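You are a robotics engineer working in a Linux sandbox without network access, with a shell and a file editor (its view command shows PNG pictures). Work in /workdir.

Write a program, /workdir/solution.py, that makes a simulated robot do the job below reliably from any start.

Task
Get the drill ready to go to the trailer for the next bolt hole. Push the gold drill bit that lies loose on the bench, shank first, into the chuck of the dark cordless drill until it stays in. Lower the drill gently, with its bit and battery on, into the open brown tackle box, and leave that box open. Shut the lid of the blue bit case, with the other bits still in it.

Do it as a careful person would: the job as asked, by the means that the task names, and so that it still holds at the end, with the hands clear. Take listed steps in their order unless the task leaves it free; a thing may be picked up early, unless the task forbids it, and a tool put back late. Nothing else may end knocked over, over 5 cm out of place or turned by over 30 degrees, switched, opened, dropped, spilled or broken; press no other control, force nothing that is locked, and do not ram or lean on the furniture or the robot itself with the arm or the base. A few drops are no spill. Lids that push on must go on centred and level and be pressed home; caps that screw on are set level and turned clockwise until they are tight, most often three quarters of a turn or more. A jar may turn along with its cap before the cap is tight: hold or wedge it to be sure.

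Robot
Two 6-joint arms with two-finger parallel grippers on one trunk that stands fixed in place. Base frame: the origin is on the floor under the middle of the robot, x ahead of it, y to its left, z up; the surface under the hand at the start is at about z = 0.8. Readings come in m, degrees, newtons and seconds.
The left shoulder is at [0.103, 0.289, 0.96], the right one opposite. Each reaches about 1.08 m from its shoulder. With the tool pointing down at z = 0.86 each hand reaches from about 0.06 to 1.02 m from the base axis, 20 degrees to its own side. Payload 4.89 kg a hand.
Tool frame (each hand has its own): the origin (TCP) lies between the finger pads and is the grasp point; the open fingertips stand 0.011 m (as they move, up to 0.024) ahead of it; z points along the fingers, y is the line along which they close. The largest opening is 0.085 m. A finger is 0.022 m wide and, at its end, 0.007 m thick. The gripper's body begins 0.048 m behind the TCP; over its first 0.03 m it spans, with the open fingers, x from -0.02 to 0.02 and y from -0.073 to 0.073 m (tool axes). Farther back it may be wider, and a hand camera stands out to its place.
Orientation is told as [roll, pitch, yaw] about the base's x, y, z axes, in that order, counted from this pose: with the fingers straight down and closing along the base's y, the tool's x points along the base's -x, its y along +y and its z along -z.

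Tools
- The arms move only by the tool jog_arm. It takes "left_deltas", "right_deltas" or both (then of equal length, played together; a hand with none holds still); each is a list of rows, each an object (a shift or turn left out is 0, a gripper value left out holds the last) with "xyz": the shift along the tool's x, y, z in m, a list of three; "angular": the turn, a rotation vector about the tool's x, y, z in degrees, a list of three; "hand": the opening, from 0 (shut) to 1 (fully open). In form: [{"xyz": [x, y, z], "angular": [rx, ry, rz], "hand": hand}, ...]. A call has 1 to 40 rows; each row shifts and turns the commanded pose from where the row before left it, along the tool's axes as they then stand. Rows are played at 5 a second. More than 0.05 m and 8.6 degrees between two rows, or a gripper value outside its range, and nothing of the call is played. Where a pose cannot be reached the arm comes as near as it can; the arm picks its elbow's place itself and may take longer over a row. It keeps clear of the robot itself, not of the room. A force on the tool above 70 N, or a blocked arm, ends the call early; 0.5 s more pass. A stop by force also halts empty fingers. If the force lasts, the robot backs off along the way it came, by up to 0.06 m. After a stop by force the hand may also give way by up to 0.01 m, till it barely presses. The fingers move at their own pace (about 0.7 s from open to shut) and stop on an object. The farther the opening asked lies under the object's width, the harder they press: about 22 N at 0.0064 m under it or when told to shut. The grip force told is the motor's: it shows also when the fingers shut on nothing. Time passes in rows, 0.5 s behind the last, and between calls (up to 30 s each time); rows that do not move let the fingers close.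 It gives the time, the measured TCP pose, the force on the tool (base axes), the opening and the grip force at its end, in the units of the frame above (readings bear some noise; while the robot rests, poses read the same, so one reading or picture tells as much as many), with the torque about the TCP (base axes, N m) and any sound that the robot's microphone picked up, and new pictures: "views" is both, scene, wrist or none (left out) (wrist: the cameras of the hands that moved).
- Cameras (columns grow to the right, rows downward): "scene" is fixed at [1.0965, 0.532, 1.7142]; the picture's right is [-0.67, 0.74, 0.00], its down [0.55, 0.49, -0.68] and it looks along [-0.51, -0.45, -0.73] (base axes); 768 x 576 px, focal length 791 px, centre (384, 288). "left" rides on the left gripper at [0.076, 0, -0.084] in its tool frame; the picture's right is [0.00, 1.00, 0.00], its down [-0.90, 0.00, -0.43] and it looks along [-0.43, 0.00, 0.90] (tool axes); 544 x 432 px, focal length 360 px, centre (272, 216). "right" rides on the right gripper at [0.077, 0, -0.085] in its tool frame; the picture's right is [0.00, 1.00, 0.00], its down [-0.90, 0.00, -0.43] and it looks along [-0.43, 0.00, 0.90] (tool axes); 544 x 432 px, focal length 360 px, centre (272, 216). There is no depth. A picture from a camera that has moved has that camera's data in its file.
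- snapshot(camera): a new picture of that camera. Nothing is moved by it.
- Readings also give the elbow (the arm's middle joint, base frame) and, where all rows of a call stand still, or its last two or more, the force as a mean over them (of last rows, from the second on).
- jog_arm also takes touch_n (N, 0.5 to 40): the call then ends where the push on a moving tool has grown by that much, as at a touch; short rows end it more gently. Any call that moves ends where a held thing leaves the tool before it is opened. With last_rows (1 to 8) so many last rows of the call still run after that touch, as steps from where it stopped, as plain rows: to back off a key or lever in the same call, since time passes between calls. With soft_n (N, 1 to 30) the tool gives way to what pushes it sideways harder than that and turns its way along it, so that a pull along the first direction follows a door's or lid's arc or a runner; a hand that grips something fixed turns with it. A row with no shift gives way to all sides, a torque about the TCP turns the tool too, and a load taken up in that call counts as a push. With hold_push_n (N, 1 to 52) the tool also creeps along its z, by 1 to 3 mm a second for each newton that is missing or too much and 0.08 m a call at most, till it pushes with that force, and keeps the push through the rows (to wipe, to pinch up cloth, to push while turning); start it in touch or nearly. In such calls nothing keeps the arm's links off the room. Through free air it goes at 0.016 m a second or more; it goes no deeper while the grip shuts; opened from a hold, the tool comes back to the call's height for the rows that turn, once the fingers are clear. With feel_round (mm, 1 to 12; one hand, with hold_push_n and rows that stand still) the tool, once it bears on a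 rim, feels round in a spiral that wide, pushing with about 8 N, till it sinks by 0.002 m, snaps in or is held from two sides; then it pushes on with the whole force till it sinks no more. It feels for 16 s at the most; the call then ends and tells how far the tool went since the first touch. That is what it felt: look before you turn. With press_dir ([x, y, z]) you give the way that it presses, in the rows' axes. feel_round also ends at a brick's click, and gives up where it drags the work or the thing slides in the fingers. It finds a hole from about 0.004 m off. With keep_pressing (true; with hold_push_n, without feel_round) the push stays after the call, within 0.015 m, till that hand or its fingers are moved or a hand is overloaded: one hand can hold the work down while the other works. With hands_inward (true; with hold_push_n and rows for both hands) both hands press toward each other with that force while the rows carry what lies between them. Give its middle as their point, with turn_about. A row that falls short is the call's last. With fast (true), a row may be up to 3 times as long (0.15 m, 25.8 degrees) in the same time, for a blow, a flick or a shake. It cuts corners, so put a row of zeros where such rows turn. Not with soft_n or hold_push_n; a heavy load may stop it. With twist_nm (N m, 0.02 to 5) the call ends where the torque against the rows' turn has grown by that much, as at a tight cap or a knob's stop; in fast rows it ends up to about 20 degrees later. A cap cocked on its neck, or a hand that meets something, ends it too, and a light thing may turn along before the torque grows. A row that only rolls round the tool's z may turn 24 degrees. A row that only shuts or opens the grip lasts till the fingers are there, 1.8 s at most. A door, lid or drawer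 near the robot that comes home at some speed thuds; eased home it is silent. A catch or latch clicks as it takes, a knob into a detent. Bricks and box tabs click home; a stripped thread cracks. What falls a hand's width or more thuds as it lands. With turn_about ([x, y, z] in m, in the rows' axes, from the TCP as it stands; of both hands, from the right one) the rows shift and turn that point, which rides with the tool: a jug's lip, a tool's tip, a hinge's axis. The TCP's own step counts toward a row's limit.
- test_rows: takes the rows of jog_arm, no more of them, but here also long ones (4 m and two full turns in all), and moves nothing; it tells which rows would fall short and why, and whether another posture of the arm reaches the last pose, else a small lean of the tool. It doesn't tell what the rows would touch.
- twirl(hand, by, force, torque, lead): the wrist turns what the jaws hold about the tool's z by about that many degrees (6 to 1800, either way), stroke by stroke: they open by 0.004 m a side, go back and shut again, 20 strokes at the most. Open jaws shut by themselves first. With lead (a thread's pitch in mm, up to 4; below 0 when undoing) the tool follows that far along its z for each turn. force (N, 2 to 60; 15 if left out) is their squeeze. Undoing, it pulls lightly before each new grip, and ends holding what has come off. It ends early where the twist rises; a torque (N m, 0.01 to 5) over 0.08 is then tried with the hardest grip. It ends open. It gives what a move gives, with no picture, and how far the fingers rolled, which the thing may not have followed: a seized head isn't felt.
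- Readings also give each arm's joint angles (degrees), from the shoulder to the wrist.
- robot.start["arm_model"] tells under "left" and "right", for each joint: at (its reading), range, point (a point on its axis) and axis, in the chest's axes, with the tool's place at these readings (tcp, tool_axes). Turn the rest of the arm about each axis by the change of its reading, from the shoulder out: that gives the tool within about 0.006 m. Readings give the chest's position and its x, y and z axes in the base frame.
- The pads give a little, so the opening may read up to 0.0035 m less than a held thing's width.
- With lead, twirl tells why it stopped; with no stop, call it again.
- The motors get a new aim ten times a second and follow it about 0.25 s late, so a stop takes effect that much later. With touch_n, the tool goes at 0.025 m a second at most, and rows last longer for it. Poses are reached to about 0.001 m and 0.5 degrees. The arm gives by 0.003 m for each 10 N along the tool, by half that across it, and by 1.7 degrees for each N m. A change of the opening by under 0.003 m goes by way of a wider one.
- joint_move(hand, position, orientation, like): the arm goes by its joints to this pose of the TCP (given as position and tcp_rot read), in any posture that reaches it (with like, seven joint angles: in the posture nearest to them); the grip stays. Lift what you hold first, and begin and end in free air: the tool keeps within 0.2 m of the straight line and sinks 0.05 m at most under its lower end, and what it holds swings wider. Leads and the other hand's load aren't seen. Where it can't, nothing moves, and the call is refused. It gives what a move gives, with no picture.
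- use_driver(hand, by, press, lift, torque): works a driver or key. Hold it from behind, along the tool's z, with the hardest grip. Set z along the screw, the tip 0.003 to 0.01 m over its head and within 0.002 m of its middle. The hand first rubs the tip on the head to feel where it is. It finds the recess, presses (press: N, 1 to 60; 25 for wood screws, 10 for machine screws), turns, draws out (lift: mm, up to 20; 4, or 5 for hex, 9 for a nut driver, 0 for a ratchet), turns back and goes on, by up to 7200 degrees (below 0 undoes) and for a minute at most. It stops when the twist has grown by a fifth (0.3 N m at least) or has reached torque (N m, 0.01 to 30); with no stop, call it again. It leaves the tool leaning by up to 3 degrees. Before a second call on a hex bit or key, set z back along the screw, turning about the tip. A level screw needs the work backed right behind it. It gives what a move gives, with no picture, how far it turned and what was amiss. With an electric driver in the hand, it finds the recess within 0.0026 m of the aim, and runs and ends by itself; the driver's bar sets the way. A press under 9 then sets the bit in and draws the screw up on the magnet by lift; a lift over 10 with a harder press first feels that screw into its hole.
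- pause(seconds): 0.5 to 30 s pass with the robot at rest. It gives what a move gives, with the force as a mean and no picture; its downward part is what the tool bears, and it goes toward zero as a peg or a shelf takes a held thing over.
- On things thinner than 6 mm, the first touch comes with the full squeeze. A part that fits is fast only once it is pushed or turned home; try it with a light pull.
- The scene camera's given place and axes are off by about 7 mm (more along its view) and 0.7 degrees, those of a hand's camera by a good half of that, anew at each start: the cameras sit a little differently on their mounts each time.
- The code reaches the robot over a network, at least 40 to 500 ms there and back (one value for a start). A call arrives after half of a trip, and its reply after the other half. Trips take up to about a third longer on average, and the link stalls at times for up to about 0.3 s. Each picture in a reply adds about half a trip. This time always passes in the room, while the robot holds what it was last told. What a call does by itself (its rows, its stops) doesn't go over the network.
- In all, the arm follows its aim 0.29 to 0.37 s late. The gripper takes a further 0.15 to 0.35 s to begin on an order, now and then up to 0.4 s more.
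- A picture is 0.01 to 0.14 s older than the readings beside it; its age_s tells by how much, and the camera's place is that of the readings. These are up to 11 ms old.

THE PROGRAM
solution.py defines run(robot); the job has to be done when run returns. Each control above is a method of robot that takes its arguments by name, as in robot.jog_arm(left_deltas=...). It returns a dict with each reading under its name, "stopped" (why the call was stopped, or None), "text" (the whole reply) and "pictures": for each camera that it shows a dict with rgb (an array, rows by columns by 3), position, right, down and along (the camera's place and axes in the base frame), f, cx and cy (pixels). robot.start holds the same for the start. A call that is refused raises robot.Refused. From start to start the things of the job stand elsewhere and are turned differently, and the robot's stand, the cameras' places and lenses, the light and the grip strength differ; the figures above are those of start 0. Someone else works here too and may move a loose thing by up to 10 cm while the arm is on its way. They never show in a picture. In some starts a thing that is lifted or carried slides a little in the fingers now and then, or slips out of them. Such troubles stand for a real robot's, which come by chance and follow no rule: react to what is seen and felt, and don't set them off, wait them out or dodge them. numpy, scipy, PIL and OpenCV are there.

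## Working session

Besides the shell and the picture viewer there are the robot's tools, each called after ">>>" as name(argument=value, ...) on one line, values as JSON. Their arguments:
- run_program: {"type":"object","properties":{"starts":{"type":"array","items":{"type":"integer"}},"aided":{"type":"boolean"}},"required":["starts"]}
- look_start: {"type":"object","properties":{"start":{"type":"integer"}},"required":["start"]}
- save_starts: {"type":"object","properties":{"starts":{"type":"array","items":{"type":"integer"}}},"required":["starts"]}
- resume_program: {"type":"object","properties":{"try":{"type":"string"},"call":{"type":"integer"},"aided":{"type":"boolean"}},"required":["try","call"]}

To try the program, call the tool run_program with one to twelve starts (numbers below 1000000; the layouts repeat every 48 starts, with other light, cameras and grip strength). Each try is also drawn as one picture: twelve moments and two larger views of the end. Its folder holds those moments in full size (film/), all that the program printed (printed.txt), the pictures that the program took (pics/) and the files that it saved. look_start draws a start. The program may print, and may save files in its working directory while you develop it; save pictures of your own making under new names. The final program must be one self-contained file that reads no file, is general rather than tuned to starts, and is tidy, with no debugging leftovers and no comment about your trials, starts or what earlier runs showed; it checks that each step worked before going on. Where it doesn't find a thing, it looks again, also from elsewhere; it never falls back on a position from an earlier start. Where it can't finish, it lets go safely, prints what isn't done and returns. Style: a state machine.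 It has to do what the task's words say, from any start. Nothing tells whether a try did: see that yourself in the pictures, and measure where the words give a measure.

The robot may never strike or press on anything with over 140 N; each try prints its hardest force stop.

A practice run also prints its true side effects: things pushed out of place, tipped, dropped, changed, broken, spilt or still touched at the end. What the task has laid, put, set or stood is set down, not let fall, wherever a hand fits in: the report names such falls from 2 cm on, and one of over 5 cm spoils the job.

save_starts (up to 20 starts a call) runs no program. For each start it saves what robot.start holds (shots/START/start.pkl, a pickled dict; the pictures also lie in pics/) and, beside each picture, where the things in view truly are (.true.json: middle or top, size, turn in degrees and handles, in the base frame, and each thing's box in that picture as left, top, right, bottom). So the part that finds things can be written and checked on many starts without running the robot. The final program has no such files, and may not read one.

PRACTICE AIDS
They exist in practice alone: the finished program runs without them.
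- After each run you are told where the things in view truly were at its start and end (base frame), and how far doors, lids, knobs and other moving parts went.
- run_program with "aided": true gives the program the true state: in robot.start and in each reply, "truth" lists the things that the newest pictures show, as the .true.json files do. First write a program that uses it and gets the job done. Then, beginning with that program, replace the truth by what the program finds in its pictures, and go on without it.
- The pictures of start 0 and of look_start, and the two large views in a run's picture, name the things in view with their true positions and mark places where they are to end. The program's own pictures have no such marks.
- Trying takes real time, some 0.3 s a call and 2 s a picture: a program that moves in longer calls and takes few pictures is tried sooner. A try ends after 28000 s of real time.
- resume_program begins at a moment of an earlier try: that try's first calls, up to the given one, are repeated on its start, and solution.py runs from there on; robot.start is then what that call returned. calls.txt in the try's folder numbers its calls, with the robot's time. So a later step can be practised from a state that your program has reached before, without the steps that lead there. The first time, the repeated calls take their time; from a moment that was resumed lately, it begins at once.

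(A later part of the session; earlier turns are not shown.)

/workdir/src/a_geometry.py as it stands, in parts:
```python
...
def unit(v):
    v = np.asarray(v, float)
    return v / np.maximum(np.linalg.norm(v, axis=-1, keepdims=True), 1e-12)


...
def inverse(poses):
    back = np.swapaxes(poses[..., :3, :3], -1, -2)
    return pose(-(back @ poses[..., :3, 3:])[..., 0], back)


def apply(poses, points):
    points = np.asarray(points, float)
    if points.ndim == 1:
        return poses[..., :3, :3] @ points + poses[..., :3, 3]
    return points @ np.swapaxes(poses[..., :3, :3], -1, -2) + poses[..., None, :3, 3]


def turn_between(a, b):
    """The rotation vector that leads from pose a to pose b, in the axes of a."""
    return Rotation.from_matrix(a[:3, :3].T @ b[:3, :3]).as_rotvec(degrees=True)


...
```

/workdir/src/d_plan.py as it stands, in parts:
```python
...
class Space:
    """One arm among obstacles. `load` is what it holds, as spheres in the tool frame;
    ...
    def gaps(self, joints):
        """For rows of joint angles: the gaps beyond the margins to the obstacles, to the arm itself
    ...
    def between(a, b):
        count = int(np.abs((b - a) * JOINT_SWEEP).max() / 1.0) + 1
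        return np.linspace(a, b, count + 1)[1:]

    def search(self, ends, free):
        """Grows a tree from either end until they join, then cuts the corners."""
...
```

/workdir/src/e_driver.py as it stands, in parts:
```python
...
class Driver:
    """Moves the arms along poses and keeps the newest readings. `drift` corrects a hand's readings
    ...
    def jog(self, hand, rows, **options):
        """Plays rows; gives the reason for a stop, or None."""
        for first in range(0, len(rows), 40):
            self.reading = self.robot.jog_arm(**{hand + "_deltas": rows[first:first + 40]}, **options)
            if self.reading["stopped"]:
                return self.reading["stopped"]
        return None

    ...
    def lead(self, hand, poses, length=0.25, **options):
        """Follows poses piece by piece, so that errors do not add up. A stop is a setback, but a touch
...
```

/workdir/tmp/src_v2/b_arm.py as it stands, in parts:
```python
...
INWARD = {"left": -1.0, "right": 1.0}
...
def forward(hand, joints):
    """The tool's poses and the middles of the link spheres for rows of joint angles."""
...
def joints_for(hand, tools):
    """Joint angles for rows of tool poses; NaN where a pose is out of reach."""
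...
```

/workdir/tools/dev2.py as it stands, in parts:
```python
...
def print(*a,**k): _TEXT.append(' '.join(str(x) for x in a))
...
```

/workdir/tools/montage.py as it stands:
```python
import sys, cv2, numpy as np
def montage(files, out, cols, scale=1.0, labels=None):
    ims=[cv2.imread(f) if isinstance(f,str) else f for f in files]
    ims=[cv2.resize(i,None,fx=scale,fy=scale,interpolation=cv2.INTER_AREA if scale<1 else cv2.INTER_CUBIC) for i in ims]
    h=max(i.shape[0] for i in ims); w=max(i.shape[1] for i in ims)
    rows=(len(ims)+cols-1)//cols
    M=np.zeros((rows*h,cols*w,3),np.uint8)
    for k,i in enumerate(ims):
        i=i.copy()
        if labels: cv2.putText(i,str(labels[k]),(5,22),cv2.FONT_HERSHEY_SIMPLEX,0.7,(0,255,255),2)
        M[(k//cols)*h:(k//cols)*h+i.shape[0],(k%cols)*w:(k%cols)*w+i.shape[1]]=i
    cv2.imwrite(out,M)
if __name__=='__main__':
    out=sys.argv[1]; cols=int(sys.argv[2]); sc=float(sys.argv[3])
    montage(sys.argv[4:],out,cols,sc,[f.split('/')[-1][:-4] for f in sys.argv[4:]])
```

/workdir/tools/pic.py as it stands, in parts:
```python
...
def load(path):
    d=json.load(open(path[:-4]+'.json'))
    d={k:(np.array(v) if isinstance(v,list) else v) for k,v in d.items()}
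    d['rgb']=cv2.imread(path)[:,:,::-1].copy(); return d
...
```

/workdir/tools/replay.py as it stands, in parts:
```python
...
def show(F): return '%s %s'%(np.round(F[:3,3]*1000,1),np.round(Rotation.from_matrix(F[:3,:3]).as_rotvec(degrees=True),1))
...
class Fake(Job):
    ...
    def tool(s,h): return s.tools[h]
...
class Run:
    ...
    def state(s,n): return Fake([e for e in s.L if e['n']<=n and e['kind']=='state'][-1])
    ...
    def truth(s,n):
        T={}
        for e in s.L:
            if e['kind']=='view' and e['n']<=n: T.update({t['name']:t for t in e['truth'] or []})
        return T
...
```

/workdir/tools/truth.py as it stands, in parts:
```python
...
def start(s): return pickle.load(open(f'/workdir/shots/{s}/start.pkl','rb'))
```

View /workdir/runs/024_start30/film.png

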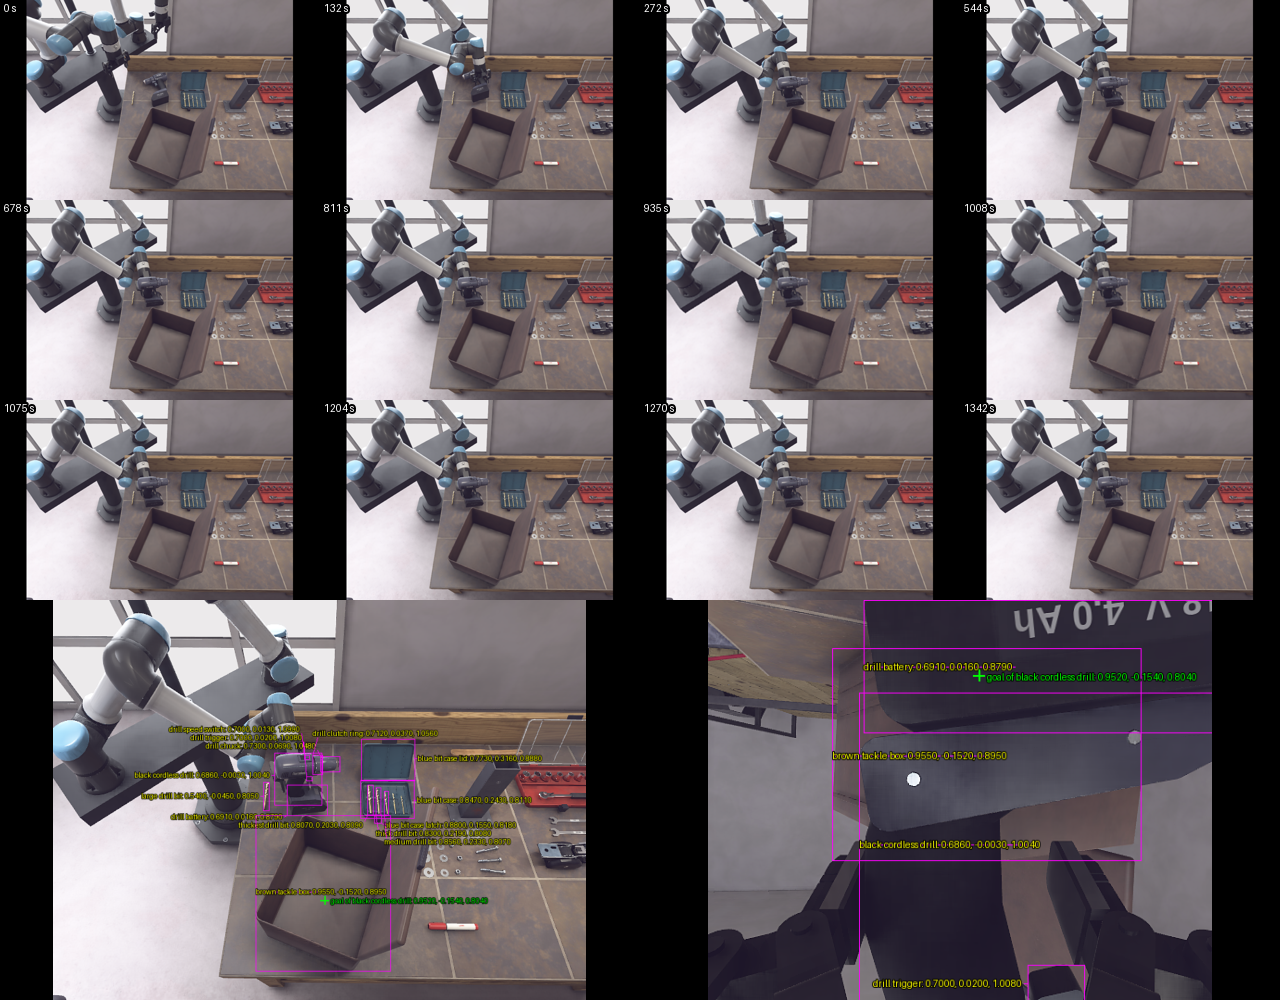

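```bash
cd /workdir && cat tools/mkx.sh; cat tools/ed.py; grep -n "" runs/024_start30/log.txt | sed -n 8,24p | cut -c1-260; cat > tmp/q1.py <<'E'
exec(open('/workdir/tools/replay.py').read())
R=Run('024_start30')
for n in (52,57,89,91,122):
    j=R.state(n); print(n,show(j.tool('right')),joints_for('right',j.tool('right')[None]), 'goal',show(j.leave.loaded[-1]),joints_for('right',j.leave.loaded[-1][None]),joints_for('right',j.leave.loaded[0][None]))
E
python tmp/q1.py
```

```text
#!/bin/bash
# builds an experiment: all sources + helpers + the given file (which defines run)
cd /workdir
{ cat src/[a-z]_*.py; sed -n '/^np.set_printoptions/,/^class Tap/p' tools/dev2.py | grep -v '^class Tap'; echo "def truth(r): return {t['name']:t for t in r['truth']}"; cat "$1"; } > solution.py
python -c "import ast;ast.parse(open('solution.py').read())"
def edit(p,*pairs):
    s=open(p).read()
    for a,b in pairs:
        assert s.count(a)==1,(p,a,s.count(a))
        s=s.replace(a,b)
    open(p,'w').write(s)
def cut(p,a,b,new):
    s=open(p).read(); i=s.index(a); j=s.index(b,i) if b else len(s); open(p,'w').write(s[:i]+new+s[j:])
8:      box [-1.86 -0.94] 0.3 | case [-3.1  -0.12] lid 112.3/112.0 | drill1 [1.7 3.3 0.1] [-0.5 -0.2 -0.2] | bit [ 0.02 -2.45 -0.5 ] | sup 0.59 0.92 0.97 0.48 1.00 cpu 1
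9:[52] t=132 carry_drill
10:Setback: the right hand fell short
11:[57] t=149 recover
12:      box [-1.86 -0.94] 0.3 | case [-3.1  -0.12] lid 112.3/112.0 | drill1 [ 1.4  2.  -2.3] [-0.9  0.1 -0.3] | bit [ 0.02 -2.45 -0.5 ] | sup 0.59 0.92 0.97 0.48 1.00 cpu 0
13:[59] t=151 survey
14:      box [-1.86 -0.94] 0.3 | case [-3.1  -0.12] lid 112.3/112.0 | drill1 [ 2.4  2.8 -3. ] [-0.9  0.1 -0.6] | sup 0.59 0.92 0.97 0.48 cpu 9
15:[88] t=206 decide
16:      box [-1.86 -0.94] 0.3 | case [-3.1  -0.12] lid 112.3/112.0 | drill1 [ 2.4  2.8 -3. ] [-0.9  0.1 -0.6] | sup 0.59 0.92 0.97 0.48 cpu 2
17:[89] t=206 carry_drill
18:Setback: the right hand fell short
19:[91] t=214 recover
20:      box [-1.86 -0.94] 0.3 | case [-3.1  -0.12] lid 112.3/112.0 | drill1 [ 2.4  2.8 -3. ] [-0.9  0.1 -0.6] | sup 0.59 0.92 0.97 0.48 cpu 0
21:[93] t=215 survey
22:      box [-1.86 -0.94] 0.3 | case [-3.1  -0.12] lid 112.3/112.0 | drill1 [ 2.1  3.3 -3. ] [-0.9  0.1 -0.4] | sup 0.59 0.92 0.97 0.48 cpu 8
23:[121] t=267 decide
24:      box [-1.86 -0.94] 0.3 | case [-3.1  -0.12] lid 112.3/112.0 | drill1 [ 2.1  3.3 -3. ] [-0.9  0.1 -0.4] | sup 0.59 0.92 0.97 0.48 cpu 2
52 [639.9 139.2 895. ] [167.8 -40.4  31.7] [[ 40.14  46.21  66.16 121.37 109.38 114.29]] goal [685.5 -16.7 961. ] [ 35.6 104.8 -20.1] [[ 39.29  47.04  86.46 172.62 154.17 -51.73]] [[ 39.5   54.22  85.49 181.17 155.7  -49.68]]
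57 [679.   -9.6 966.4] [ 24.9 109.5 -24.5] [[ 39.72  45.62  87.76 173.79 152.05 -40.39]] goal [685.5 -16.7 961. ] [ 35.6 104.8 -20.1] [[ 39.29  47.04  86.46 172.62 154.17 -51.73]] [[ 39.5   54.22  85.49 181.17 155.7  -49.68]]
89 [678.8  -9.1 966.1] [ 24.9 109.5 -24.5] [[ 39.76  45.67  87.72 173.73 152.09 -40.43]] goal [653.6 -48.5 961. ] [ 35.1 103.1 -20.5] [[ 39.11  44.21  94.83 181.14 155.44 -48.97]] [[ 39.11  50.61  94.39 187.1  155.44 -48.97]]
91 [678.8  -9.1 966.1] [ 24.9 109.5 -24.5] [[ 39.76  45.67  87.72 173.73 152.09 -40.43]] goal [653.6 -48.5 961. ] [ 35.1 103.1 -20.5] [[ 39.11  44.21  94.83 181.14 155.44 -48.97]] [[ 39.11  50.61  94.39 187.1  155.44 -48.97]]
122 [678.2  -9.2 966.6] [ 24.9 109.5 -24.5] [[ 39.79  45.57  87.82 173.69 152.11 -40.47]] goal [653.6 -48.5 961. ] [ 35.6 104.8 -20.1] [[ 38.88  42.9   95.34 178.01 153.91 -51.01]] [[ 39.11  50.61  94.39 187.1  155.44 -48.97]]
```

```bash
cd /workdir && cat > tmp/x1.py <<'E'
def run(robot):
    d=Driver(robot); h='right'
    print(robot.start['right_joint angles'], joints_for(h,d.tool(h)[None]))
    j0=joints_for(h,d.tool(h)[None])[0]
    def test(j):
        T=forward(h,np.array([j]))[0][0]; a=d.tool(h)
        row={"xyz": apply(inverse(a), T[:3, 3]).tolist(),"angular": turn_between(a,T).tolist()}
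        r=robot.test_rows(right_deltas=[row]); return r['text'][:420].replace('\n',' | ')
    for dj in ([0,0,0,0,0,-12],[0,0,0,0,3,0],[0,0,0,7,0,0],[0,0,0,0,-8,-12],[0,0,0,-10,0,-12],[0,0,0,0,0,-5]):
        print(dj,test(j0+dj))
    print(robot.start['arm_model']['right'] if 'arm_model' in robot.start else '')
E
tools/mkx.sh tmp/x1.py
```

```text
(no output)
```

>>> resume_program(try="024_start30", call=59, aided=true)

```text
start 30: the program ran to its end; ended at 151 s after 6 calls; force stops 0; side effects: drill floor is still touched; picture: runs/025_start30/film.png
truly, at the start (base frame, m): drill chuck middle [0.517, 0.112, 0.828], turned to 1.4 degrees (shut 0.0, open 360.0); black cordless drill middle [0.602, 0.155, 0.832], turned 157.0 degrees; tackle box top [0.952, -0.154, 0.804], turned 25.0 degrees; blue bit case lid middle [0.773, 0.316, 0.888], turned to 112.0 degrees (shut 0.0, open 112.0); drill speed switch middle [0.513, 0.193, 0.826], slid to 0.0 (shut 0.0, open 0.01); drill direction switch middle [0.575, 0.162, 0.835], slid to 0.0049 (shut -0.005, open 0.005); large drill bit middle [0.54, -0.045, 0.805], turned -135.0 degrees; drill clutch ring middle [0.532, 0.146, 0.828], turned to 0.0 degrees (shut 0.0, open 120.0); drill trigger middle [0.584, 0.136, 0.831], slid to -0.0 (shut 0.0, open 0.008); drill battery middle [0.693, 0.067, 0.838], turned 157.0 degrees
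truly, at the end (base frame, m): drill chuck middle [0.731, 0.069, 1.054], turned to 1.4 degrees (shut 0.0, open 360.0); black cordless drill middle [0.688, -0.001, 1.006], turned 151.0 degrees; tackle box top [0.952, -0.154, 0.804], turned 25.0 degrees; blue bit case lid middle [0.773, 0.316, 0.888], turned to 112.0 degrees (shut 0.0, open 112.0); drill trigger middle [0.701, 0.022, 1.011], slid to -0.0 (shut 0.0, open 0.008); drill direction switch middle [0.689, 0.009, 1.033], slid to 0.005 (shut -0.005, open 0.005); drill battery middle [0.692, 0.025, 0.882], turned 151.0 degrees; drill clutch ring middle [0.713, 0.037, 1.06], turned to 0.0 degrees (shut 0.0, open 120.0); drill speed switch middle [0.702, 0.01, 1.101], slid to -0.0 (shut 0.0, open 0.01); large drill bit middle [0.54, -0.045, 0.805], turned -135.0 degrees; thickest drill bit middle [0.807, 0.203, 0.809], turned -135.0 degrees; blue bit case latch middle [0.88, 0.155, 0.818], slid to 0.0 (shut 0.0, open 0.022); thick drill bit middle [0.83, 0.219, 0.808], turned -135.0 degrees; brown tackle box middle [0.955, -0.152, 0.895], turned 25.0 degrees; medium drill bit middle [0.856, 0.233, 0.807], turned -135.0 degrees; blue bit case middle [0.847, 0.243, 0.811], turned -135.0 degrees
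truly, parts that move: drill chuck turns from 0 (shut) to 360 (open) degrees: 1.4 at the start, 1.4 to 1.4 on the way, 1.4 at the end; blue bit case lid turns from 0 (shut) to 112 (open) degrees: 112 at the start, 112 to 112 on the way, 112 at the end; drill speed switch slides from 0 (shut) to 10 (open) mm: 0 at the start, 0 to 0 on the way, -0 at the end; drill direction switch slides from -5 (shut) to 5 (open) mm: 4.9 at the start, 4.9 to 5 on the way, 5 at the end; drill clutch ring turns from 0 (shut) to 120 (open) degrees: 0 at the start, 0 to 0 on the way, 0 at the end; drill trigger slides from 0 (shut) to 8 (open) mm: -0 at the start, -0 to -0 on the way, -0 at the end; tackle box lid turns from 0 (shut) to 98 (open) degrees: 98 at the start, 98 to 98 on the way, 98 at the end; blue bit case latch slides from 0 (shut) to 22 (open) mm: 0 at the start, 0 to 0 on the way, 0 at the end
[39.7, 45.5, 0.0, 87.7, 173.8, 151.5, 40.5] [[ 39.71  45.56  87.63 173.64 151.53 -40.51]]
[0, 0, 0, 0, 0, -12] right hand would fall short: row 1 (row 1: the arm would meet the robot's body; short by 0.0 m and 12.0 degrees; no clear posture reaches the last pose from here; it does with the tool turned by [3.0, 12.0, -9.0] degrees about the base axes)
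[0, 0, 0, 0, 3, 0] right hand would fall short: row 1 (row 1: the arm would meet the robot's body; short by 0.013 m and 3.0 degrees; no clear posture reaches the last pose from here; it does with the tool turned by [8.0, 13.0, -2.0] degrees about the base axes)
[0, 0, 0, 7, 0, 0] every row is in reach
[0, 0, 0, 0, -8, -12] every row is in reach
[0, 0, 0, -10, 0, -12] right hand would fall short: row 1 (row 1: the arm would meet the robot's body; short by 0.026 m and 6.0 degrees; no clear posture reaches the last pose from here; it does with the tool turned by [2.0, 11.0, -10.0] degrees about the base axes)
[0, 0, 0, 0, 0, -5] right hand would fall short: row 1 (row 1: the arm would meet the robot's body; short by 0.0 m and 5.0 degrees; no clear posture reaches the last pose from here; it does with the tool turned by [2.0, 11.0, -10.0] degrees about the base axes)
{'at': [20.3, 11.22, 0.0, 79.63, 90.85, 90.0, 20.3], 'range': [[-170.0, 170.0], [-95.0, 112.0], [0.0, 0.0], [2.0, 164.0], [-66.0, 273.0], [-170.0, 170.0], [-175.0, 175.0]], 'point': [[0.06, -0.42, 0.0], [0.0121, -0.2906, 0.0], [0.0121, -0.2906, 0.0], [0.1351, -0.3848, 0.4169], [0.5027, -0.2488, 0.4111], [0.4587, -0.1297, 0.4111], [0.5525, -0.095, 0.3111]], 'axis': [[0.0, 0.0, 1.0], [-0.3469, 0.9379, 0.0], [0.0, 0.0, 0.0], [-0.3469, 0.9379, 0.0], [0.3469, -0.9379, 0.0], [-0.9379, -0.3469, -0.0001], [0.0001, 0.0001, -1.0]], 'slides': [False, False, False, False, False, False, False], 'tcp': [0.5525, -0.095, 0.1691], 'tool_axes': [[-1.0, 0.0, -0.0001], [0.0, 1.0, 0.0001], [0.0001, 0.0001, -1.0]]}
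```

```bash
cd /workdir && cat > tmp/x2.py <<'E'
import re,pickle
def run(robot):
    d=Driver(robot); out=[]
    for h,pitches,rolls in (('right',range(-50,221,27),range(-165,166,22)),('left',(90,175),range(-165,166,22))):
        base=np.array([0,20,85,105,90,0.0])
        j0=joints_for(h,d.tool(h)[None])[0]
        d.lead(h,forward(h,Space.between(j0,base))[0])
        for pitch in pitches:
            for roll in rolls:
                for sw in (np.arange(112,169,2),np.arange(68,11,-2)):
                    b=np.array([0,20,85,pitch,90,0.0])
                    J=[*np.linspace(base,b,7)[1:], b+[0,0,0,0,0,roll], b+[0,0,0,0,(sw[0]-90)/2,roll]]+[np.array([0,20,85,pitch,s,roll]) for s in sw]
                    T=[d.tool(h),*forward(h,np.array(J))[0]]
                    rows=[{"xyz": apply(inverse(a), b[:3, 3]).tolist(),"angular": turn_between(a,b).tolist()} for a,b in zip(T,T[1:])]
                    t=robot.test_rows(**{h+'_deltas':rows})['text']
                    m=re.search(r'rows? (\d+)',t)
                    k=int(m[1])-1 if m else None
                    out.append((h,np.array(J),k,t))
        d.lead(h,forward(h,Space.between(base,j0))[0])
    pickle.dump(out,open('map.pkl','wb'))
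E
tools/mkx.sh tmp/x2.py
```

```text
(no output)
```

>>> resume_program(try="024_start30", call=33)

```text
start 30: the program ran to its end; ended at 232 s after 428 calls; force stops 0; side effects: none; picture: runs/026_start30/film.png
truly, at the start (base frame, m): drill chuck middle [0.517, 0.112, 0.828], turned to 1.4 degrees (shut 0.0, open 360.0); black cordless drill middle [0.602, 0.155, 0.832], turned 157.0 degrees; tackle box top [0.952, -0.154, 0.804], turned 25.0 degrees; blue bit case lid middle [0.773, 0.316, 0.888], turned to 112.0 degrees (shut 0.0, open 112.0); drill speed switch middle [0.513, 0.193, 0.826], slid to 0.0 (shut 0.0, open 0.01); drill direction switch middle [0.575, 0.162, 0.835], slid to 0.0049 (shut -0.005, open 0.005); large drill bit middle [0.54, -0.045, 0.805], turned -135.0 degrees; drill clutch ring middle [0.532, 0.146, 0.828], turned to 0.0 degrees (shut 0.0, open 120.0); drill trigger middle [0.584, 0.136, 0.831], slid to -0.0 (shut 0.0, open 0.008); drill battery middle [0.693, 0.067, 0.838], turned 157.0 degrees
truly, at the end (base frame, m): drill chuck middle [0.517, 0.112, 0.828], turned to 1.4 degrees (shut 0.0, open 360.0); black cordless drill middle [0.602, 0.155, 0.832], turned 157.0 degrees; tackle box top [0.952, -0.154, 0.804], turned 25.0 degrees; blue bit case lid middle [0.773, 0.316, 0.888], turned to 112.0 degrees (shut 0.0, open 112.0)
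truly, parts that move: drill chuck turns from 0 (shut) to 360 (open) degrees: 1.4 at the start, 1.4 to 1.4 on the way, 1.4 at the end; blue bit case lid turns from 0 (shut) to 112 (open) degrees: 112 at the start, 112 to 112 on the way, 112 at the end; drill speed switch slides from 0 (shut) to 10 (open) mm: 0 at the start, 0 to 0 on the way, 0 at the end; drill direction switch slides from -5 (shut) to 5 (open) mm: 4.9 at the start, 4.9 to 4.9 on the way, 4.9 at the end; drill clutch ring turns from 0 (shut) to 120 (open) degrees: 0 at the start, 0 to 0 on the way, 0 at the end; drill trigger slides from 0 (shut) to 8 (open) mm: -0 at the start, -0 to -0 on the way, -0 at the end; blue bit case latch slides from 0 (shut) to 22 (open) mm: 0 at the start, 0 to 0 on the way, 0 at the end
```

```bash
cd /workdir && cat > tmp/q2.py <<'E'
exec(open('/workdir/tools/replay.py').read())
M=pickle.load(open('runs/026_start30/map.pkl','rb'))
import collections,re
tab=collections.defaultdict(list)
for h,J,k,t in M:
    up=J[-1][4]>90
    tab[h,up,J[-1][3]].append('  .' if k is None else ('%3d'%J[k][4] if k>=8 else ' r%d'%k))
print(list(range(-165,166,22)))
for key in sorted(tab): print(key[0][0],int(key[1]),'%4d'%key[2],' '.join(tab[key]))
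print(collections.Counter(re.sub(r'[-\d.]+','#',t)[:120] for *_,t in M).most_common(6))
E
python tmp/q2.py
```

```text
[-165, -143, -121, -99, -77, -55, -33, -11, 11, 33, 55, 77, 99, 121, 143, 165]
l 0   90   .  30  30  28  20   .   .   .   .  30  30  30  22  12   .   .
l 0  175   .  28  30  30  22   .   .   .   .  24  32  30  24  12   .   .
l 1   90   .   .   .   .   .   .   .   .   .   .   .   .   .   .   .   .
l 1  175   .   .   .   .   .   .   .   .   .   .   .   .   .   .   .   .
r 0  -50   .   .   .   .   .   .   .   .   .   .   .   .   .   .   .   .
r 0  -23   .   .   .   .   .   .   .   .   .   .   .   .   .   .   .   .
r 0    4   .   .   .   .   .   .   .   .   .   .   .   .   .   .   .   .
r 0   31   .   .   .   .   .   .   .   .   .   .   .   .   .   .   .   .
r 0   58   .   .   .   .   .   .   .   .   .   .   .   .   .   .   .   .
r 0   85   .   .   .   .   .   .   .   .   .   .   .   .   .   .   .   .
r 0  112   .   .   .   .   .   .   .   .   .   .   .   .   .   .   .   .
r 0  139   .   .   .   .   .   .   .   .   .   .   .   .   .   .   .   .
r 0  166   .   .   .   .   .   .   .   .   .   .   .   .   .   .   .   .
r 0  193   .   .   .   .   .   .   .   .   .   .   .   .   .   .   .   .
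r 0  220   .   .   .   .   .   .   .   .   .   .   .   .   .   .   .   .
r 1  -50 112 112 112 112 120 122 114 112 112 112 112 112 118 122 116 112
r 1  -23  r7  r7 112 114 112 112  r7  r7  r7  r7 112 112 112 112  r7  r7
r 1    4   . 162 136 124 120 128 130   .   . 166 150 124 118 120 128   .
r 1   31   .   . 168 154 150 150 158   .   .   .   . 156 150 150 156   .
r 1   58   .   .   . 160 154 152 154   .   .   .   . 162 154 152 152   .
r 1   85   .   .   . 158 152 150 152   .   .   .   . 160 152 150 150   .
r 1  112   .   . 168 156 150 148 150   .   .   .   . 158 150 148 148   .
r 1  139   .   . 166 156 148 148 150   .   .   . 168 158 150 148 148   .
r 1  166   .   . 168 156 150 148 152   .   .   .   . 158 150 148 150   .
r 1  193   .   .   . 158 150 150 160   .   .   .   . 160 152 150 156   .
r 1  220   .   .   . 160 154 154 154 160   .   .   . 162 154 154 154 158
[('every row is in reach', 283), ("right hand would fall short: row #, #, #, #, #, #, #, #, #, # (row #: the arm would meet the robot's body; short by # m ", 19), ('right hand would fall short: row #, #, #, #, #, #, #, #, #, #, #, #, #, #, #, #, #, #, #, #, #, #, #, #, #, #, #, #, # (', 17), ("right hand would fall short: row #, #, #, #, #, #, #, # (row #: the arm would meet the robot's body; short by # m and # ", 10), ("right hand would fall short: row #, #, #, #, #, #, #, #, #, #, # (row #: the arm would meet the robot's body; short by #", 9), ('right hand would fall short: row #, #, #, #, #, #, #, #, #, #, #, #, #, #, #, #, #, #, #, #, #, #, #, #, #, #, #, #, #, ', 8)]
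```

```bash
cd /workdir && cat >> tmp/q2.py <<'E'
print('model room at the last reachable / first failing pose, fold<=55 only')
for h,J,k,t in M:
    if k is not None and k>=8:
        fold=(J[k][4]-90)*INWARD[h]
        if fold<=57:
            sp=Space(h,[],0.085); sp.blocks=[]
            print(h,J[k],sp.gaps(J[k:k+1])[0][3].round(3),end=' | ')
E
python tmp/q2.py | tail -2; sed -n 184,200p runs/024_start8/calls.txt; cat > tmp/x3.py <<'E'
import pickle
def run(robot):
    d=Driver(robot); h='left'
    def rep(tag):
        r=robot.pause(seconds=0.8); s=robot.snapshot(camera='scene'); T=truth(s); d.reading=r
        print(tag,show(d.tool(h)),r['left_mean force'],r['left_torque'],T.get('blue bit case lid',{}).get('now'),T.get('blue bit case',{}).get('centre'))
    rep('start'); robot.snapshot(camera='left'); robot.snapshot(camera='right')
E
tools/mkx.sh tmp/x3.py
```

```text
model room at the last reachable / first failing pose, fold<=55 only
right [   0.   20.   85.  -50.  112. -165.] -0.042 | right [   0.   20.   85.  -50.  112. -143.] -0.04 | right [   0.   20.   85.  -50.  112. -121.] -0.035 | right [  0.  20.  85. -50. 112. -99.] -0.017 | right [  0.  20.  85. -50. 120. -77.] -0.017 | right [  0.  20.  85. -50. 122. -55.] -0.023 | right [  0.  20.  85. -50. 114. -33.] -0.018 | right [  0.  20.  85. -50. 112. -11.] -0.034 | right [  0.  20.  85. -50. 112.  11.] -0.043 | right [  0.  20.  85. -50. 112.  33.] -0.039 | right [  0.  20.  85. -50. 112.  55.] -0.037 | right [  0.  20.  85. -50. 112.  77.] -0.045 | right [  0.  20.  85. -50. 118.  99.] -0.063 | right [  0.  20.  85. -50. 122. 121.] -0.048 | right [  0.  20.  85. -50. 116. 143.] -0.046 | right [  0.  20.  85. -50. 112. 165.] -0.031 | right [   0.   20.   85.  -23.  112. -121.] -0.017 | right [  0.  20.  85.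 -23. 114. -99.] -0.011 | right [  0.  20.  85. -23. 112. -77.] -0.021 | right [  0.  20.  85. -23. 112. -55.] -0.039 | right [  0.  20.  85. -23. 112.  55.] -0.049 | right [  0.  20.  85. -23. 112.  77.] -0.038 | right [  0.  20.  85. -23. 112.  99.] -0.015 | right [  0.  20.  85. -23. 112. 121.] -0.036 | right [   0.   20.   85.    4.  136. -121.] -0.005 | right [  0.  20.  85.   4. 124. -99.] -0.005 | right [  0.  20.  85.   4. 120. -77.] -0.009 | right [  0.  20.  85.   4. 128. -55.] -0.016 | right [  0.  20.  85.   4. 130. -33.] -0.0 | right [  0.  20.  85.   4. 124.  77.] -0.003 | right [  0.  20.  85.   4. 118.  99.] -0.006 | right [  0.  20.  85.   4. 120. 121.] -0.007 | right [  0.  20.  85.   4. 128. 143.] -0.004 | 184 397.5 s jog_arm
185 400.3 s jog_arm
186 402.2 s jog_arm
187 405.3 s jog_arm
188 408.5 s jog_arm
189 411.8 s jog_arm
190 412.9 s pause
191 413.0 s snapshot
192 414.1 s pause
193 414.3 s snapshot
194 417.5 s jog_arm
195 421.1 s jog_arm
196 424.2 s jog_arm
197 425.4 s jog_arm
198 428.9 s jog_arm
199 432.5 s jog_arm
200 435.5 s jog_arm
```

>>> resume_program(try="024_start8", call=197, aided=true)

```text
start 8: the program ran to its end; ended at 428 s after 4 calls; force stops 0; side effects: bit case lid is still touched; picture: runs/027_start8/film.png
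truly, at the start (base frame, m): drill chuck middle [0.54, 0.303, 0.948], turned to -0.0 degrees (shut 0.0, open 360.0); black cordless drill middle [0.535, 0.269, 0.86], turned -9.0 degrees; blue bit case lid middle [0.702, 0.316, 0.888], turned to 112.0 degrees (shut 0.0, open 112.0); drill clutch ring middle [0.542, 0.315, 0.913], turned to 0.0 degrees (shut 0.0, open 120.0); drill speed switch middle [0.549, 0.359, 0.891], slid to 0.0 (shut 0.0, open 0.01); drill trigger middle [0.535, 0.27, 0.886], slid to -0.0 (shut 0.0, open 0.008); drill direction switch middle [0.544, 0.292, 0.873], slid to 0.005 (shut -0.005, open 0.005); large drill bit middle [0.47, -0.045, 0.805], turned -135.0 degrees; drill battery middle [0.516, 0.144, 0.864], turned -9.0 degrees
truly, at the end (base frame, m): drill chuck middle [0.932, -0.225, 0.952], turned to -0.2 degrees (shut 0.0, open 360.0); black cordless drill middle [0.903, -0.208, 0.864], turned -120.0 degrees; blue bit case lid middle [0.706, 0.313, 0.89], turned to 108.0 degrees (shut 0.0, open 112.0); blue bit case middle [0.776, 0.242, 0.811], turned -135.0 degrees; thick drill bit middle [0.76, 0.219, 0.808], turned -135.0 degrees; thickest drill bit middle [0.736, 0.203, 0.809], turned -135.0 degrees; medium drill bit middle [0.785, 0.233, 0.807], turned -135.0 degrees; thin drill bit middle [0.808, 0.25, 0.806], turned -135.0 degrees; thinnest drill bit middle [0.831, 0.267, 0.806], turned -135.0 degrees; blue bit case latch middle [0.809, 0.155, 0.818], slid to 0.0 (shut 0.0, open 0.022); fender washer middle [0.981, 0.195, 0.801], turned -135.0 degrees; wire brush middle [0.912, 0.658, 0.82], turned -135.0 degrees; fender washer middle [1.002, 0.164, 0.801], turned -135.0 degrees; lock nut middle [1.078, 0.237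, 0.805], turned -115.0 degrees
truly, parts that move: drill chuck turns from 0 (shut) to 360 (open) degrees: -0 at the start, -0.2 to -0 on the way, -0.2 at the end; blue bit case lid turns from 0 (shut) to 112 (open) degrees: 112 at the start, 108 to 112 on the way, 108 at the end; drill clutch ring turns from 0 (shut) to 120 (open) degrees: 0 at the start, 0 to 0 on the way, 0 at the end; drill speed switch slides from 0 (shut) to 10 (open) mm: 0 at the start, 0 to 0 on the way, 0 at the end; drill trigger slides from 0 (shut) to 8 (open) mm: -0 at the start, -0 to -0 on the way, -0 at the end; drill direction switch slides from -5 (shut) to 5 (open) mm: 5 at the start, 5 to 5 on the way, 5 at the end; tackle box lid turns from 0 (shut) to 98 (open) degrees: 98 at the start, 98 to 98 on the way, 98 at the end; blue bit case latch slides from 0 (shut) to 22 (open) mm: 0 at the start, 0 to 0 on the way, 0 at the end
start [673.6 341.1 970.1] [153.7 -63.2  36.2] [0.23, 0.1, 0.26] [0.01, 0.01, -0.02] 108.0 [0.776, 0.242, 0.811]
```

```bash
cd /workdir && ls runs | tail -3 && ls runs/027_start8/pics && cat > tmp/x4.py <<'E'
def run(robot):
    d=Driver(robot); h='left'; way=unit([0.707,-0.707,0])
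    def rep(tag):
        s=robot.snapshot(camera='scene'); T=truth(s)
        print(tag,np.round(d.tool(h)[:3,3]*1000,1),d.reading['left_ft_force'],T.get('blue bit case lid',{}).get('now'),T.get('blue bit case',{}).get('centre'))
    for tn in (8,8,8,15,15,25,25,40):
        row={"xyz":(0.003*way@d.tool(h)[:3,:3]).tolist()}
        stop=d.jog(h,[row]*3+[{}],touch_n=tn)
        rep('%d %s'%(tn,(stop or '-')[:18]))
    print(d.reading['text'][:1500])
E
tools/mkx.sh tmp/x4.py
```

```text
025_start30
026_start30
027_start8
237_scene.json
237_scene.png
238_left.json
238_left.png
239_right.json
239_right.png
```

>>> resume_program(try="024_start8", call=197, aided=true)

```text
start 8: the program ran to its end; ended at 440 s after 16 calls; force stops 0; side effects: none; picture: runs/028_start8/film.png
truly, at the start (base frame, m): drill chuck middle [0.54, 0.303, 0.948], turned to -0.0 degrees (shut 0.0, open 360.0); black cordless drill middle [0.535, 0.269, 0.86], turned -9.0 degrees; blue bit case lid middle [0.702, 0.316, 0.888], turned to 112.0 degrees (shut 0.0, open 112.0); drill clutch ring middle [0.542, 0.315, 0.913], turned to 0.0 degrees (shut 0.0, open 120.0); drill speed switch middle [0.549, 0.359, 0.891], slid to 0.0 (shut 0.0, open 0.01); drill trigger middle [0.535, 0.27, 0.886], slid to -0.0 (shut 0.0, open 0.008); drill direction switch middle [0.544, 0.292, 0.873], slid to 0.005 (shut -0.005, open 0.005); large drill bit middle [0.47, -0.045, 0.805], turned -135.0 degrees; drill battery middle [0.516, 0.144, 0.864], turned -9.0 degrees
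truly, at the end (base frame, m): drill chuck middle [0.932, -0.225, 0.952], turned to -0.2 degrees (shut 0.0, open 360.0); black cordless drill middle [0.903, -0.208, 0.864], turned -120.0 degrees; blue bit case lid middle [0.734, 0.285, 0.895], turned to 77.6 degrees (shut 0.0, open 112.0); thick drill bit middle [0.76, 0.219, 0.808], turned -135.0 degrees; blue bit case middle [0.776, 0.242, 0.811], turned -135.0 degrees; medium drill bit middle [0.786, 0.233, 0.807], turned -135.0 degrees; thickest drill bit middle [0.737, 0.203, 0.809], turned -135.0 degrees; thin drill bit middle [0.808, 0.25, 0.806], turned -135.0 degrees; thinnest drill bit middle [0.831, 0.267, 0.806], turned -135.0 degrees; blue bit case latch middle [0.81, 0.155, 0.818], slid to 0.0 (shut 0.0, open 0.022); fender washer middle [0.981, 0.195, 0.801], turned -135.0 degrees; fender washer middle [1.002, 0.164, 0.801], turned -135.0 degrees; lock nut middle [1.078, 0.237, 0.805], turned -115.0 degrees; flat washer middle [1.073, 0.165, 0.801], turned -135.0 degrees; wire brush middle [0.912, 0.658, 0.82], turned -135.0 degrees; lock nut middle [1.099, 0.194, 0.805], turned -135.0 degrees
truly, parts that move: drill chuck turns from 0 (shut) to 360 (open) degrees: -0 at the start, -0.2 to -0 on the way, -0.2 at the end; blue bit case lid turns from 0 (shut) to 112 (open) degrees: 112 at the start, 77.6 to 112 on the way, 77.6 at the end; drill clutch ring turns from 0 (shut) to 120 (open) degrees: 0 at the start, 0 to 0 on the way, 0 at the end; drill speed switch slides from 0 (shut) to 10 (open) mm: 0 at the start, 0 to 0 on the way, 0 at the end; drill trigger slides from 0 (shut) to 8 (open) mm: -0 at the start, -0 to -0 on the way, -0 at the end; drill direction switch slides from -5 (shut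) to 5 (open) mm: 5 at the start, 5 to 5 on the way, 5 at the end; blue bit case latch slides from 0 (shut) to 22 (open) mm: 0 at the start, 0 to 0 on the way, 0 at the end
8 - [679.5 335.2 972.6] [-1.3, 1.9, 5.8] 104.5 [0.776, 0.242, 0.811]
8 - [686.2 329.  975.3] [-4.8, -0.1, 10.3] 100.8 [0.776, 0.242, 0.811]
8 - [692.5 322.5 977.4] [-4.6, 1.2, 15.6] 97.0 [0.776, 0.242, 0.811]
15 - [699.  316.1 978.3] [-3.5, -0.6, 18.8] 93.3 [0.776, 0.242, 0.811]
15 - [705.9 309.6 979.3] [-2.5, -0.7, 19.7] 89.5 [0.776, 0.242, 0.811]
25 - [712.5 303.  979.1] [0.0, -0.8, 20.6] 85.7 [0.776, 0.242, 0.811]
25 - [719.  296.8 968.9] [0.6, 0.1, 0.0] 81.2 [0.776, 0.242, 0.811]
40 - [725.5 290.6 969.3] [0.4, -0.5, 0.1] 77.6 [0.776, 0.242, 0.811]
time_s: 439.4
left_position: [0.7255, 0.2906, 0.9693]
left_tcp_rot: [-0.1, 26.5, 135.3]
left_ft_force: [0.4, -0.5, 0.1]
left_torque: [-0.01, 0.03, -0.02]
left_gripper_width: 0.0001
left_grip_force: 32.1
left_joint angles: [-7.9, 19.9, 0.0, 101.3, 138.1, 69.3, 130.6]
left_elbow: [0.2042, 0.4349, 1.3593]
right_position: [0.2992, -0.4416, 1.3803]
right_tcp_rot: [-0.3, -18.3, 42.1]
right_ft_force: [-0.4, -0.3, -0.3]
right_torque: [0.02, -0.01, 0.01]
right_gripper_width: 0.0628
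right_grip_force: 0.0
right_joint angles: [-64.8, -30.7, 0.0, 72.2, 36.3, 72.4, -107.7]
right_elbow: [-0.0274, -0.2223, 1.3263]
left joints allow a turn about the tool's z of: [300.0, -40.0]
chest position: [0.0002, -0.0, 0.9601]
chest axes: [[1.0, 0.0, 0.0], [0.0, 1.0, 0.0], [0.0, 0.0, 1.0]]
```

```bash
cd /workdir && python - <<'E'
import cv2,glob,numpy as np
fs=sorted(glob.glob('runs/028_start8/pics/*scene.png')); print(fs)
import json
ims=[]
for f in [fs[0],fs[3],fs[5],fs[6]]:
    c=json.load(open(f.replace('.png','.json'))); c=c.get('camera',c)
    p=np.array([0.70,0.315,0.95])-c['position']; u=c['cx']+c['f']*(p@c['right'])/(p@c['along']); v=c['cy']+c['f']*(p@c['down'])/(p@c['along'])
    im=cv2.getRectSubPix(cv2.imread(f),(150,150),(u,v)); ims.append(cv2.resize(np.clip(im*1.5,0,255).astype('uint8'),None,fx=2.5,fy=2.5,interpolation=cv2.INTER_CUBIC))
top=np.hstack(ims)
b=np.hstack([cv2.imread('runs/027_start8/pics/238_left.png'),cv2.imread('runs/027_start8/pics/239_right.png')])
b=np.pad(b,((0,0),(0,top.shape[1]-b.shape[1]),(0,0)))
cv2.imwrite('tmp/lid.png',np.vstack([top,b]))
E
```

```text
['runs/028_start8/pics/238_scene.png', 'runs/028_start8/pics/240_scene.png', 'runs/028_start8/pics/242_scene.png', 'runs/028_start8/pics/244_scene.png', 'runs/028_start8/pics/246_scene.png', 'runs/028_start8/pics/248_scene.png', 'runs/028_start8/pics/250_scene.png', 'runs/028_start8/pics/252_scene.png']
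```

View /workdir/tmp/lid.png

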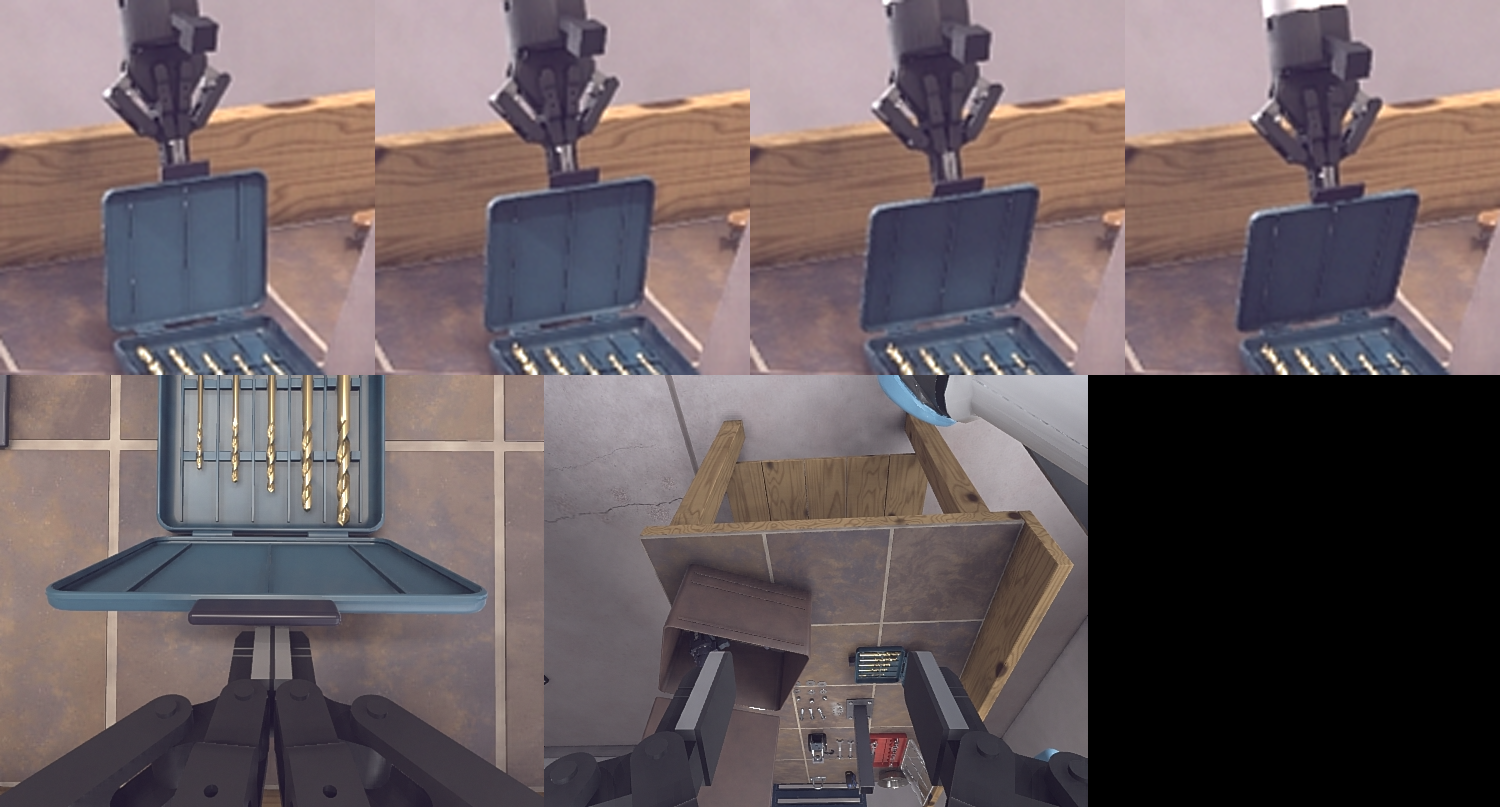

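```bash
cd /workdir && grep -n -A12 "^\[246\]" runs/024_start33/log.txt | cut -c1-230; sed -n 271,293p runs/024_start33/calls.txt | tr '\n' ';'; echo; sed -n 7,22p runs/024_start7/log.txt | cut -c1-230; grep -A8 "^\[212\]" runs/024_start7/log.txt | cut -c1-230; grep -h -B6 -A1 FEEL runs/024_start25/log.txt | cut -c1-230
```

```text
46:[246] t=604 take_drill
47-      box [-0.71  0.1 ] 0.4 | case [-3.36  0.2 ] lid 112.3/112.0 | drill0 [ 0.7  3.1 -0.7] [-0.   0.1  0.3] | sup 0.59 0.66 0.94 0.84 cpu 2
48-[262] t=644 carry_drill
49-      box [-0.71  0.1 ] 0.4 | case [-3.36  0.2 ] lid 112.3/112.0 | drill0 [ 0.8  5.8 -4.8] [-2.2  0.2  0.1] | sup 0.59 0.66 0.94 0.84 cpu 1
50-[271] t=669 set_drill_down
51-   [276] stop: stopped in row 14 (right hand): the force on the tool changed by as much as was asked; the commanded pose now 
52-   [290] stop: stopped in row 5 (right hand): the force on the tool changed by as much as was asked; the commanded pose now l
53-   [291] stop: stopped in row 5 (right hand): the force on the tool changed by as much as was asked; the commanded pose now l
54-Setback: stopped in row 5 (right hand): the force on the tool changed by as much as was asked; the commanded pose now lies on the row's line, as far along as the tool got
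55-[291] t=720 recover
56-      box [-0.71  0.1 ] 0.4 | case [-3.36  0.2 ] lid 112.3/112.0 | drill0 [-2.3  7.7 -6.9] [ 0.2 -0.5 -1. ] | sup 0.59 0.66 0.94 0.00 cpu 0
57-[291] t=720 survey
58-      box [-0.9  -0.49] 1.1 | case [-3.36  0.2 ] lid 112.3/112.0 | drill0 [-2.3  7.7 -6.9] [ 0.2 -0.5 -1. ] | sup 0.59 0.69 0.94 0.00 cpu 6
271 670.3 s snapshot;272 674.1 s jog_arm;273 678.0 s jog_arm;274 681.5 s jog_arm;275 685.6 s jog_arm;276 689.3 s jog_arm;277 691.3 s jog_arm;278 693.2 s jog_arm;279 695.2 s jog_arm;280 697.2 s jog_arm;281 699.1 s jog_arm;282 701.1 s jog_arm;283 703.1 s jog_arm;284 705.1 s jog_arm;285 707.1 s jog_arm;286 709.1 s jog_arm;287 711.0 s jog_arm;288 713.0 s jog_arm;289 716.2 s jog_arm;290 718.1 s jog_arm;291 720.0 s jog_arm;292 726.8 s jog_arm;293 732.2 s jog_arm;
[34] t=98 pick_bit
      box [1.08 2.28] 0.2 | case [-1.76  1.82] lid 112.1/112.0 | drill0 [-1.2  3.2 -1.1] [0.3 0.1 0.2] | bit [-0.1  -0.31  0.76] | sup 0.61 0.89 0.95 0.86 0.66 cpu 2
[55] t=144 present_bit
      box [1.08 2.28] 0.2 | case [-1.76  1.82] lid 112.1/112.0 | drill0 [-1.2  3.2 -1.1] [0.3 0.1 0.2] | bit [-1.61  1.07  0.76] | sup 0.61 0.89 0.95 0.86 0.66 cpu 1
[65] t=169 insert_bit
      # hole [-0.74  1.68 -0.08] c 0.64 cos -0.58
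      # hole [-0.74  1.68 -0.08] c 0.64 cos -0.58
      # hole [-0.74 -0.32 -0.09] c 0.29 cos -0.42
   [79] stop: stopped in row 11 (right hand): the force on the tool changed by as much as was asked; the commanded pose now 
   FEEL None
Setback: the bit missed the chuck's mouth
[80] t=224 recover
      box [1.08 2.28] 0.2 | case [-1.76  1.82] lid 112.1/112.0 | drill0 [-1.2  3.2 -1.1] [0.3 0.1 0.2] | bit [-1.64  2.43 -0.19] | sup 0.61 0.89 0.95 0.86 0.66 cpu 0
[83] t=230 survey
      box [1.08 2.28] 0.2 | case [-1.76  1.82] lid 112.1/112.0 | drill0 [-1.2  3.2 -1.1] [0.3 0.1 0.2] | bit [-1.62  1.49 -0.27] | sup 0.61 0.89 0.95 0.86 0.66 cpu 2
[96] t=256 decide
[212] t=550 present_bit
      box [1.08 2.28] 0.2 | case [-1.76  1.82] lid 112.1/112.0 | drill0 [-1.2  3.2 -1.1] [0.3 0.1 0.2] | bit [-0.49 -0.34  1.03] | sup 0.61 0.89 0.95 0.86 0.90 cpu 5
[225] t=589 insert_bit
      # hole [-0.24  0.18 -0.09] c 0.77 cos -0.69
      # hole [-0.24  0.18 -0.09] c 0.77 cos -0.69
      # hole [-0.24 -0.32 -0.09] c 0.64 cos -0.84
   [242] stop: stopped in row 23 (left hand): the force on the tool changed by as much as was asked; the commanded pose now l
      box [1.08 2.28] 0.2 | case [-1.76  1.82] lid 112.1/112.0 | drill0 [-1.2  3.2 -1.1] [0.3 0.1 0.2] | bit [-0.23 -0.84  0.36] | sup 0.61 0.89 0.95 0.86 0.90 cpu 2
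[243] t=634 press_bit
      box [ 1.05 -1.54] 0.0 | case [-1.74 -0.46] lid 112.8/111.9 | drill0 [ 1.   2.  -0.7] [-0.   0.1  0.2] | bit [-2.04  0.45  1.59] | sup 0.61 0.76 0.95 0.83 0.87 cpu 1
[192] t=407 insert_bit
      # hole [ 0.97 -0.49  0.31] c 0.75 cos -0.69
      # hole [ 0.97 -0.49  0.31] c 0.75 cos -0.69
      # hole [0.97 0.01 0.31] c 0.75 cos -0.86
   [208] stop: stopped in row 16 (right hand): the force on the tool changed by as much as was asked; the commanded pose now 
   FEEL None
      box [ 1.05 -1.54] 0.0 | case [-1.74 -0.46] lid 112.8/111.9 | drill0 [ 9.  -1.7  0.4] [0.6 3.3 6.2] | bit [-3.03  1.42  0.56] | sup 0.61 0.76 0.95 0.83 0.87 cpu 2
```

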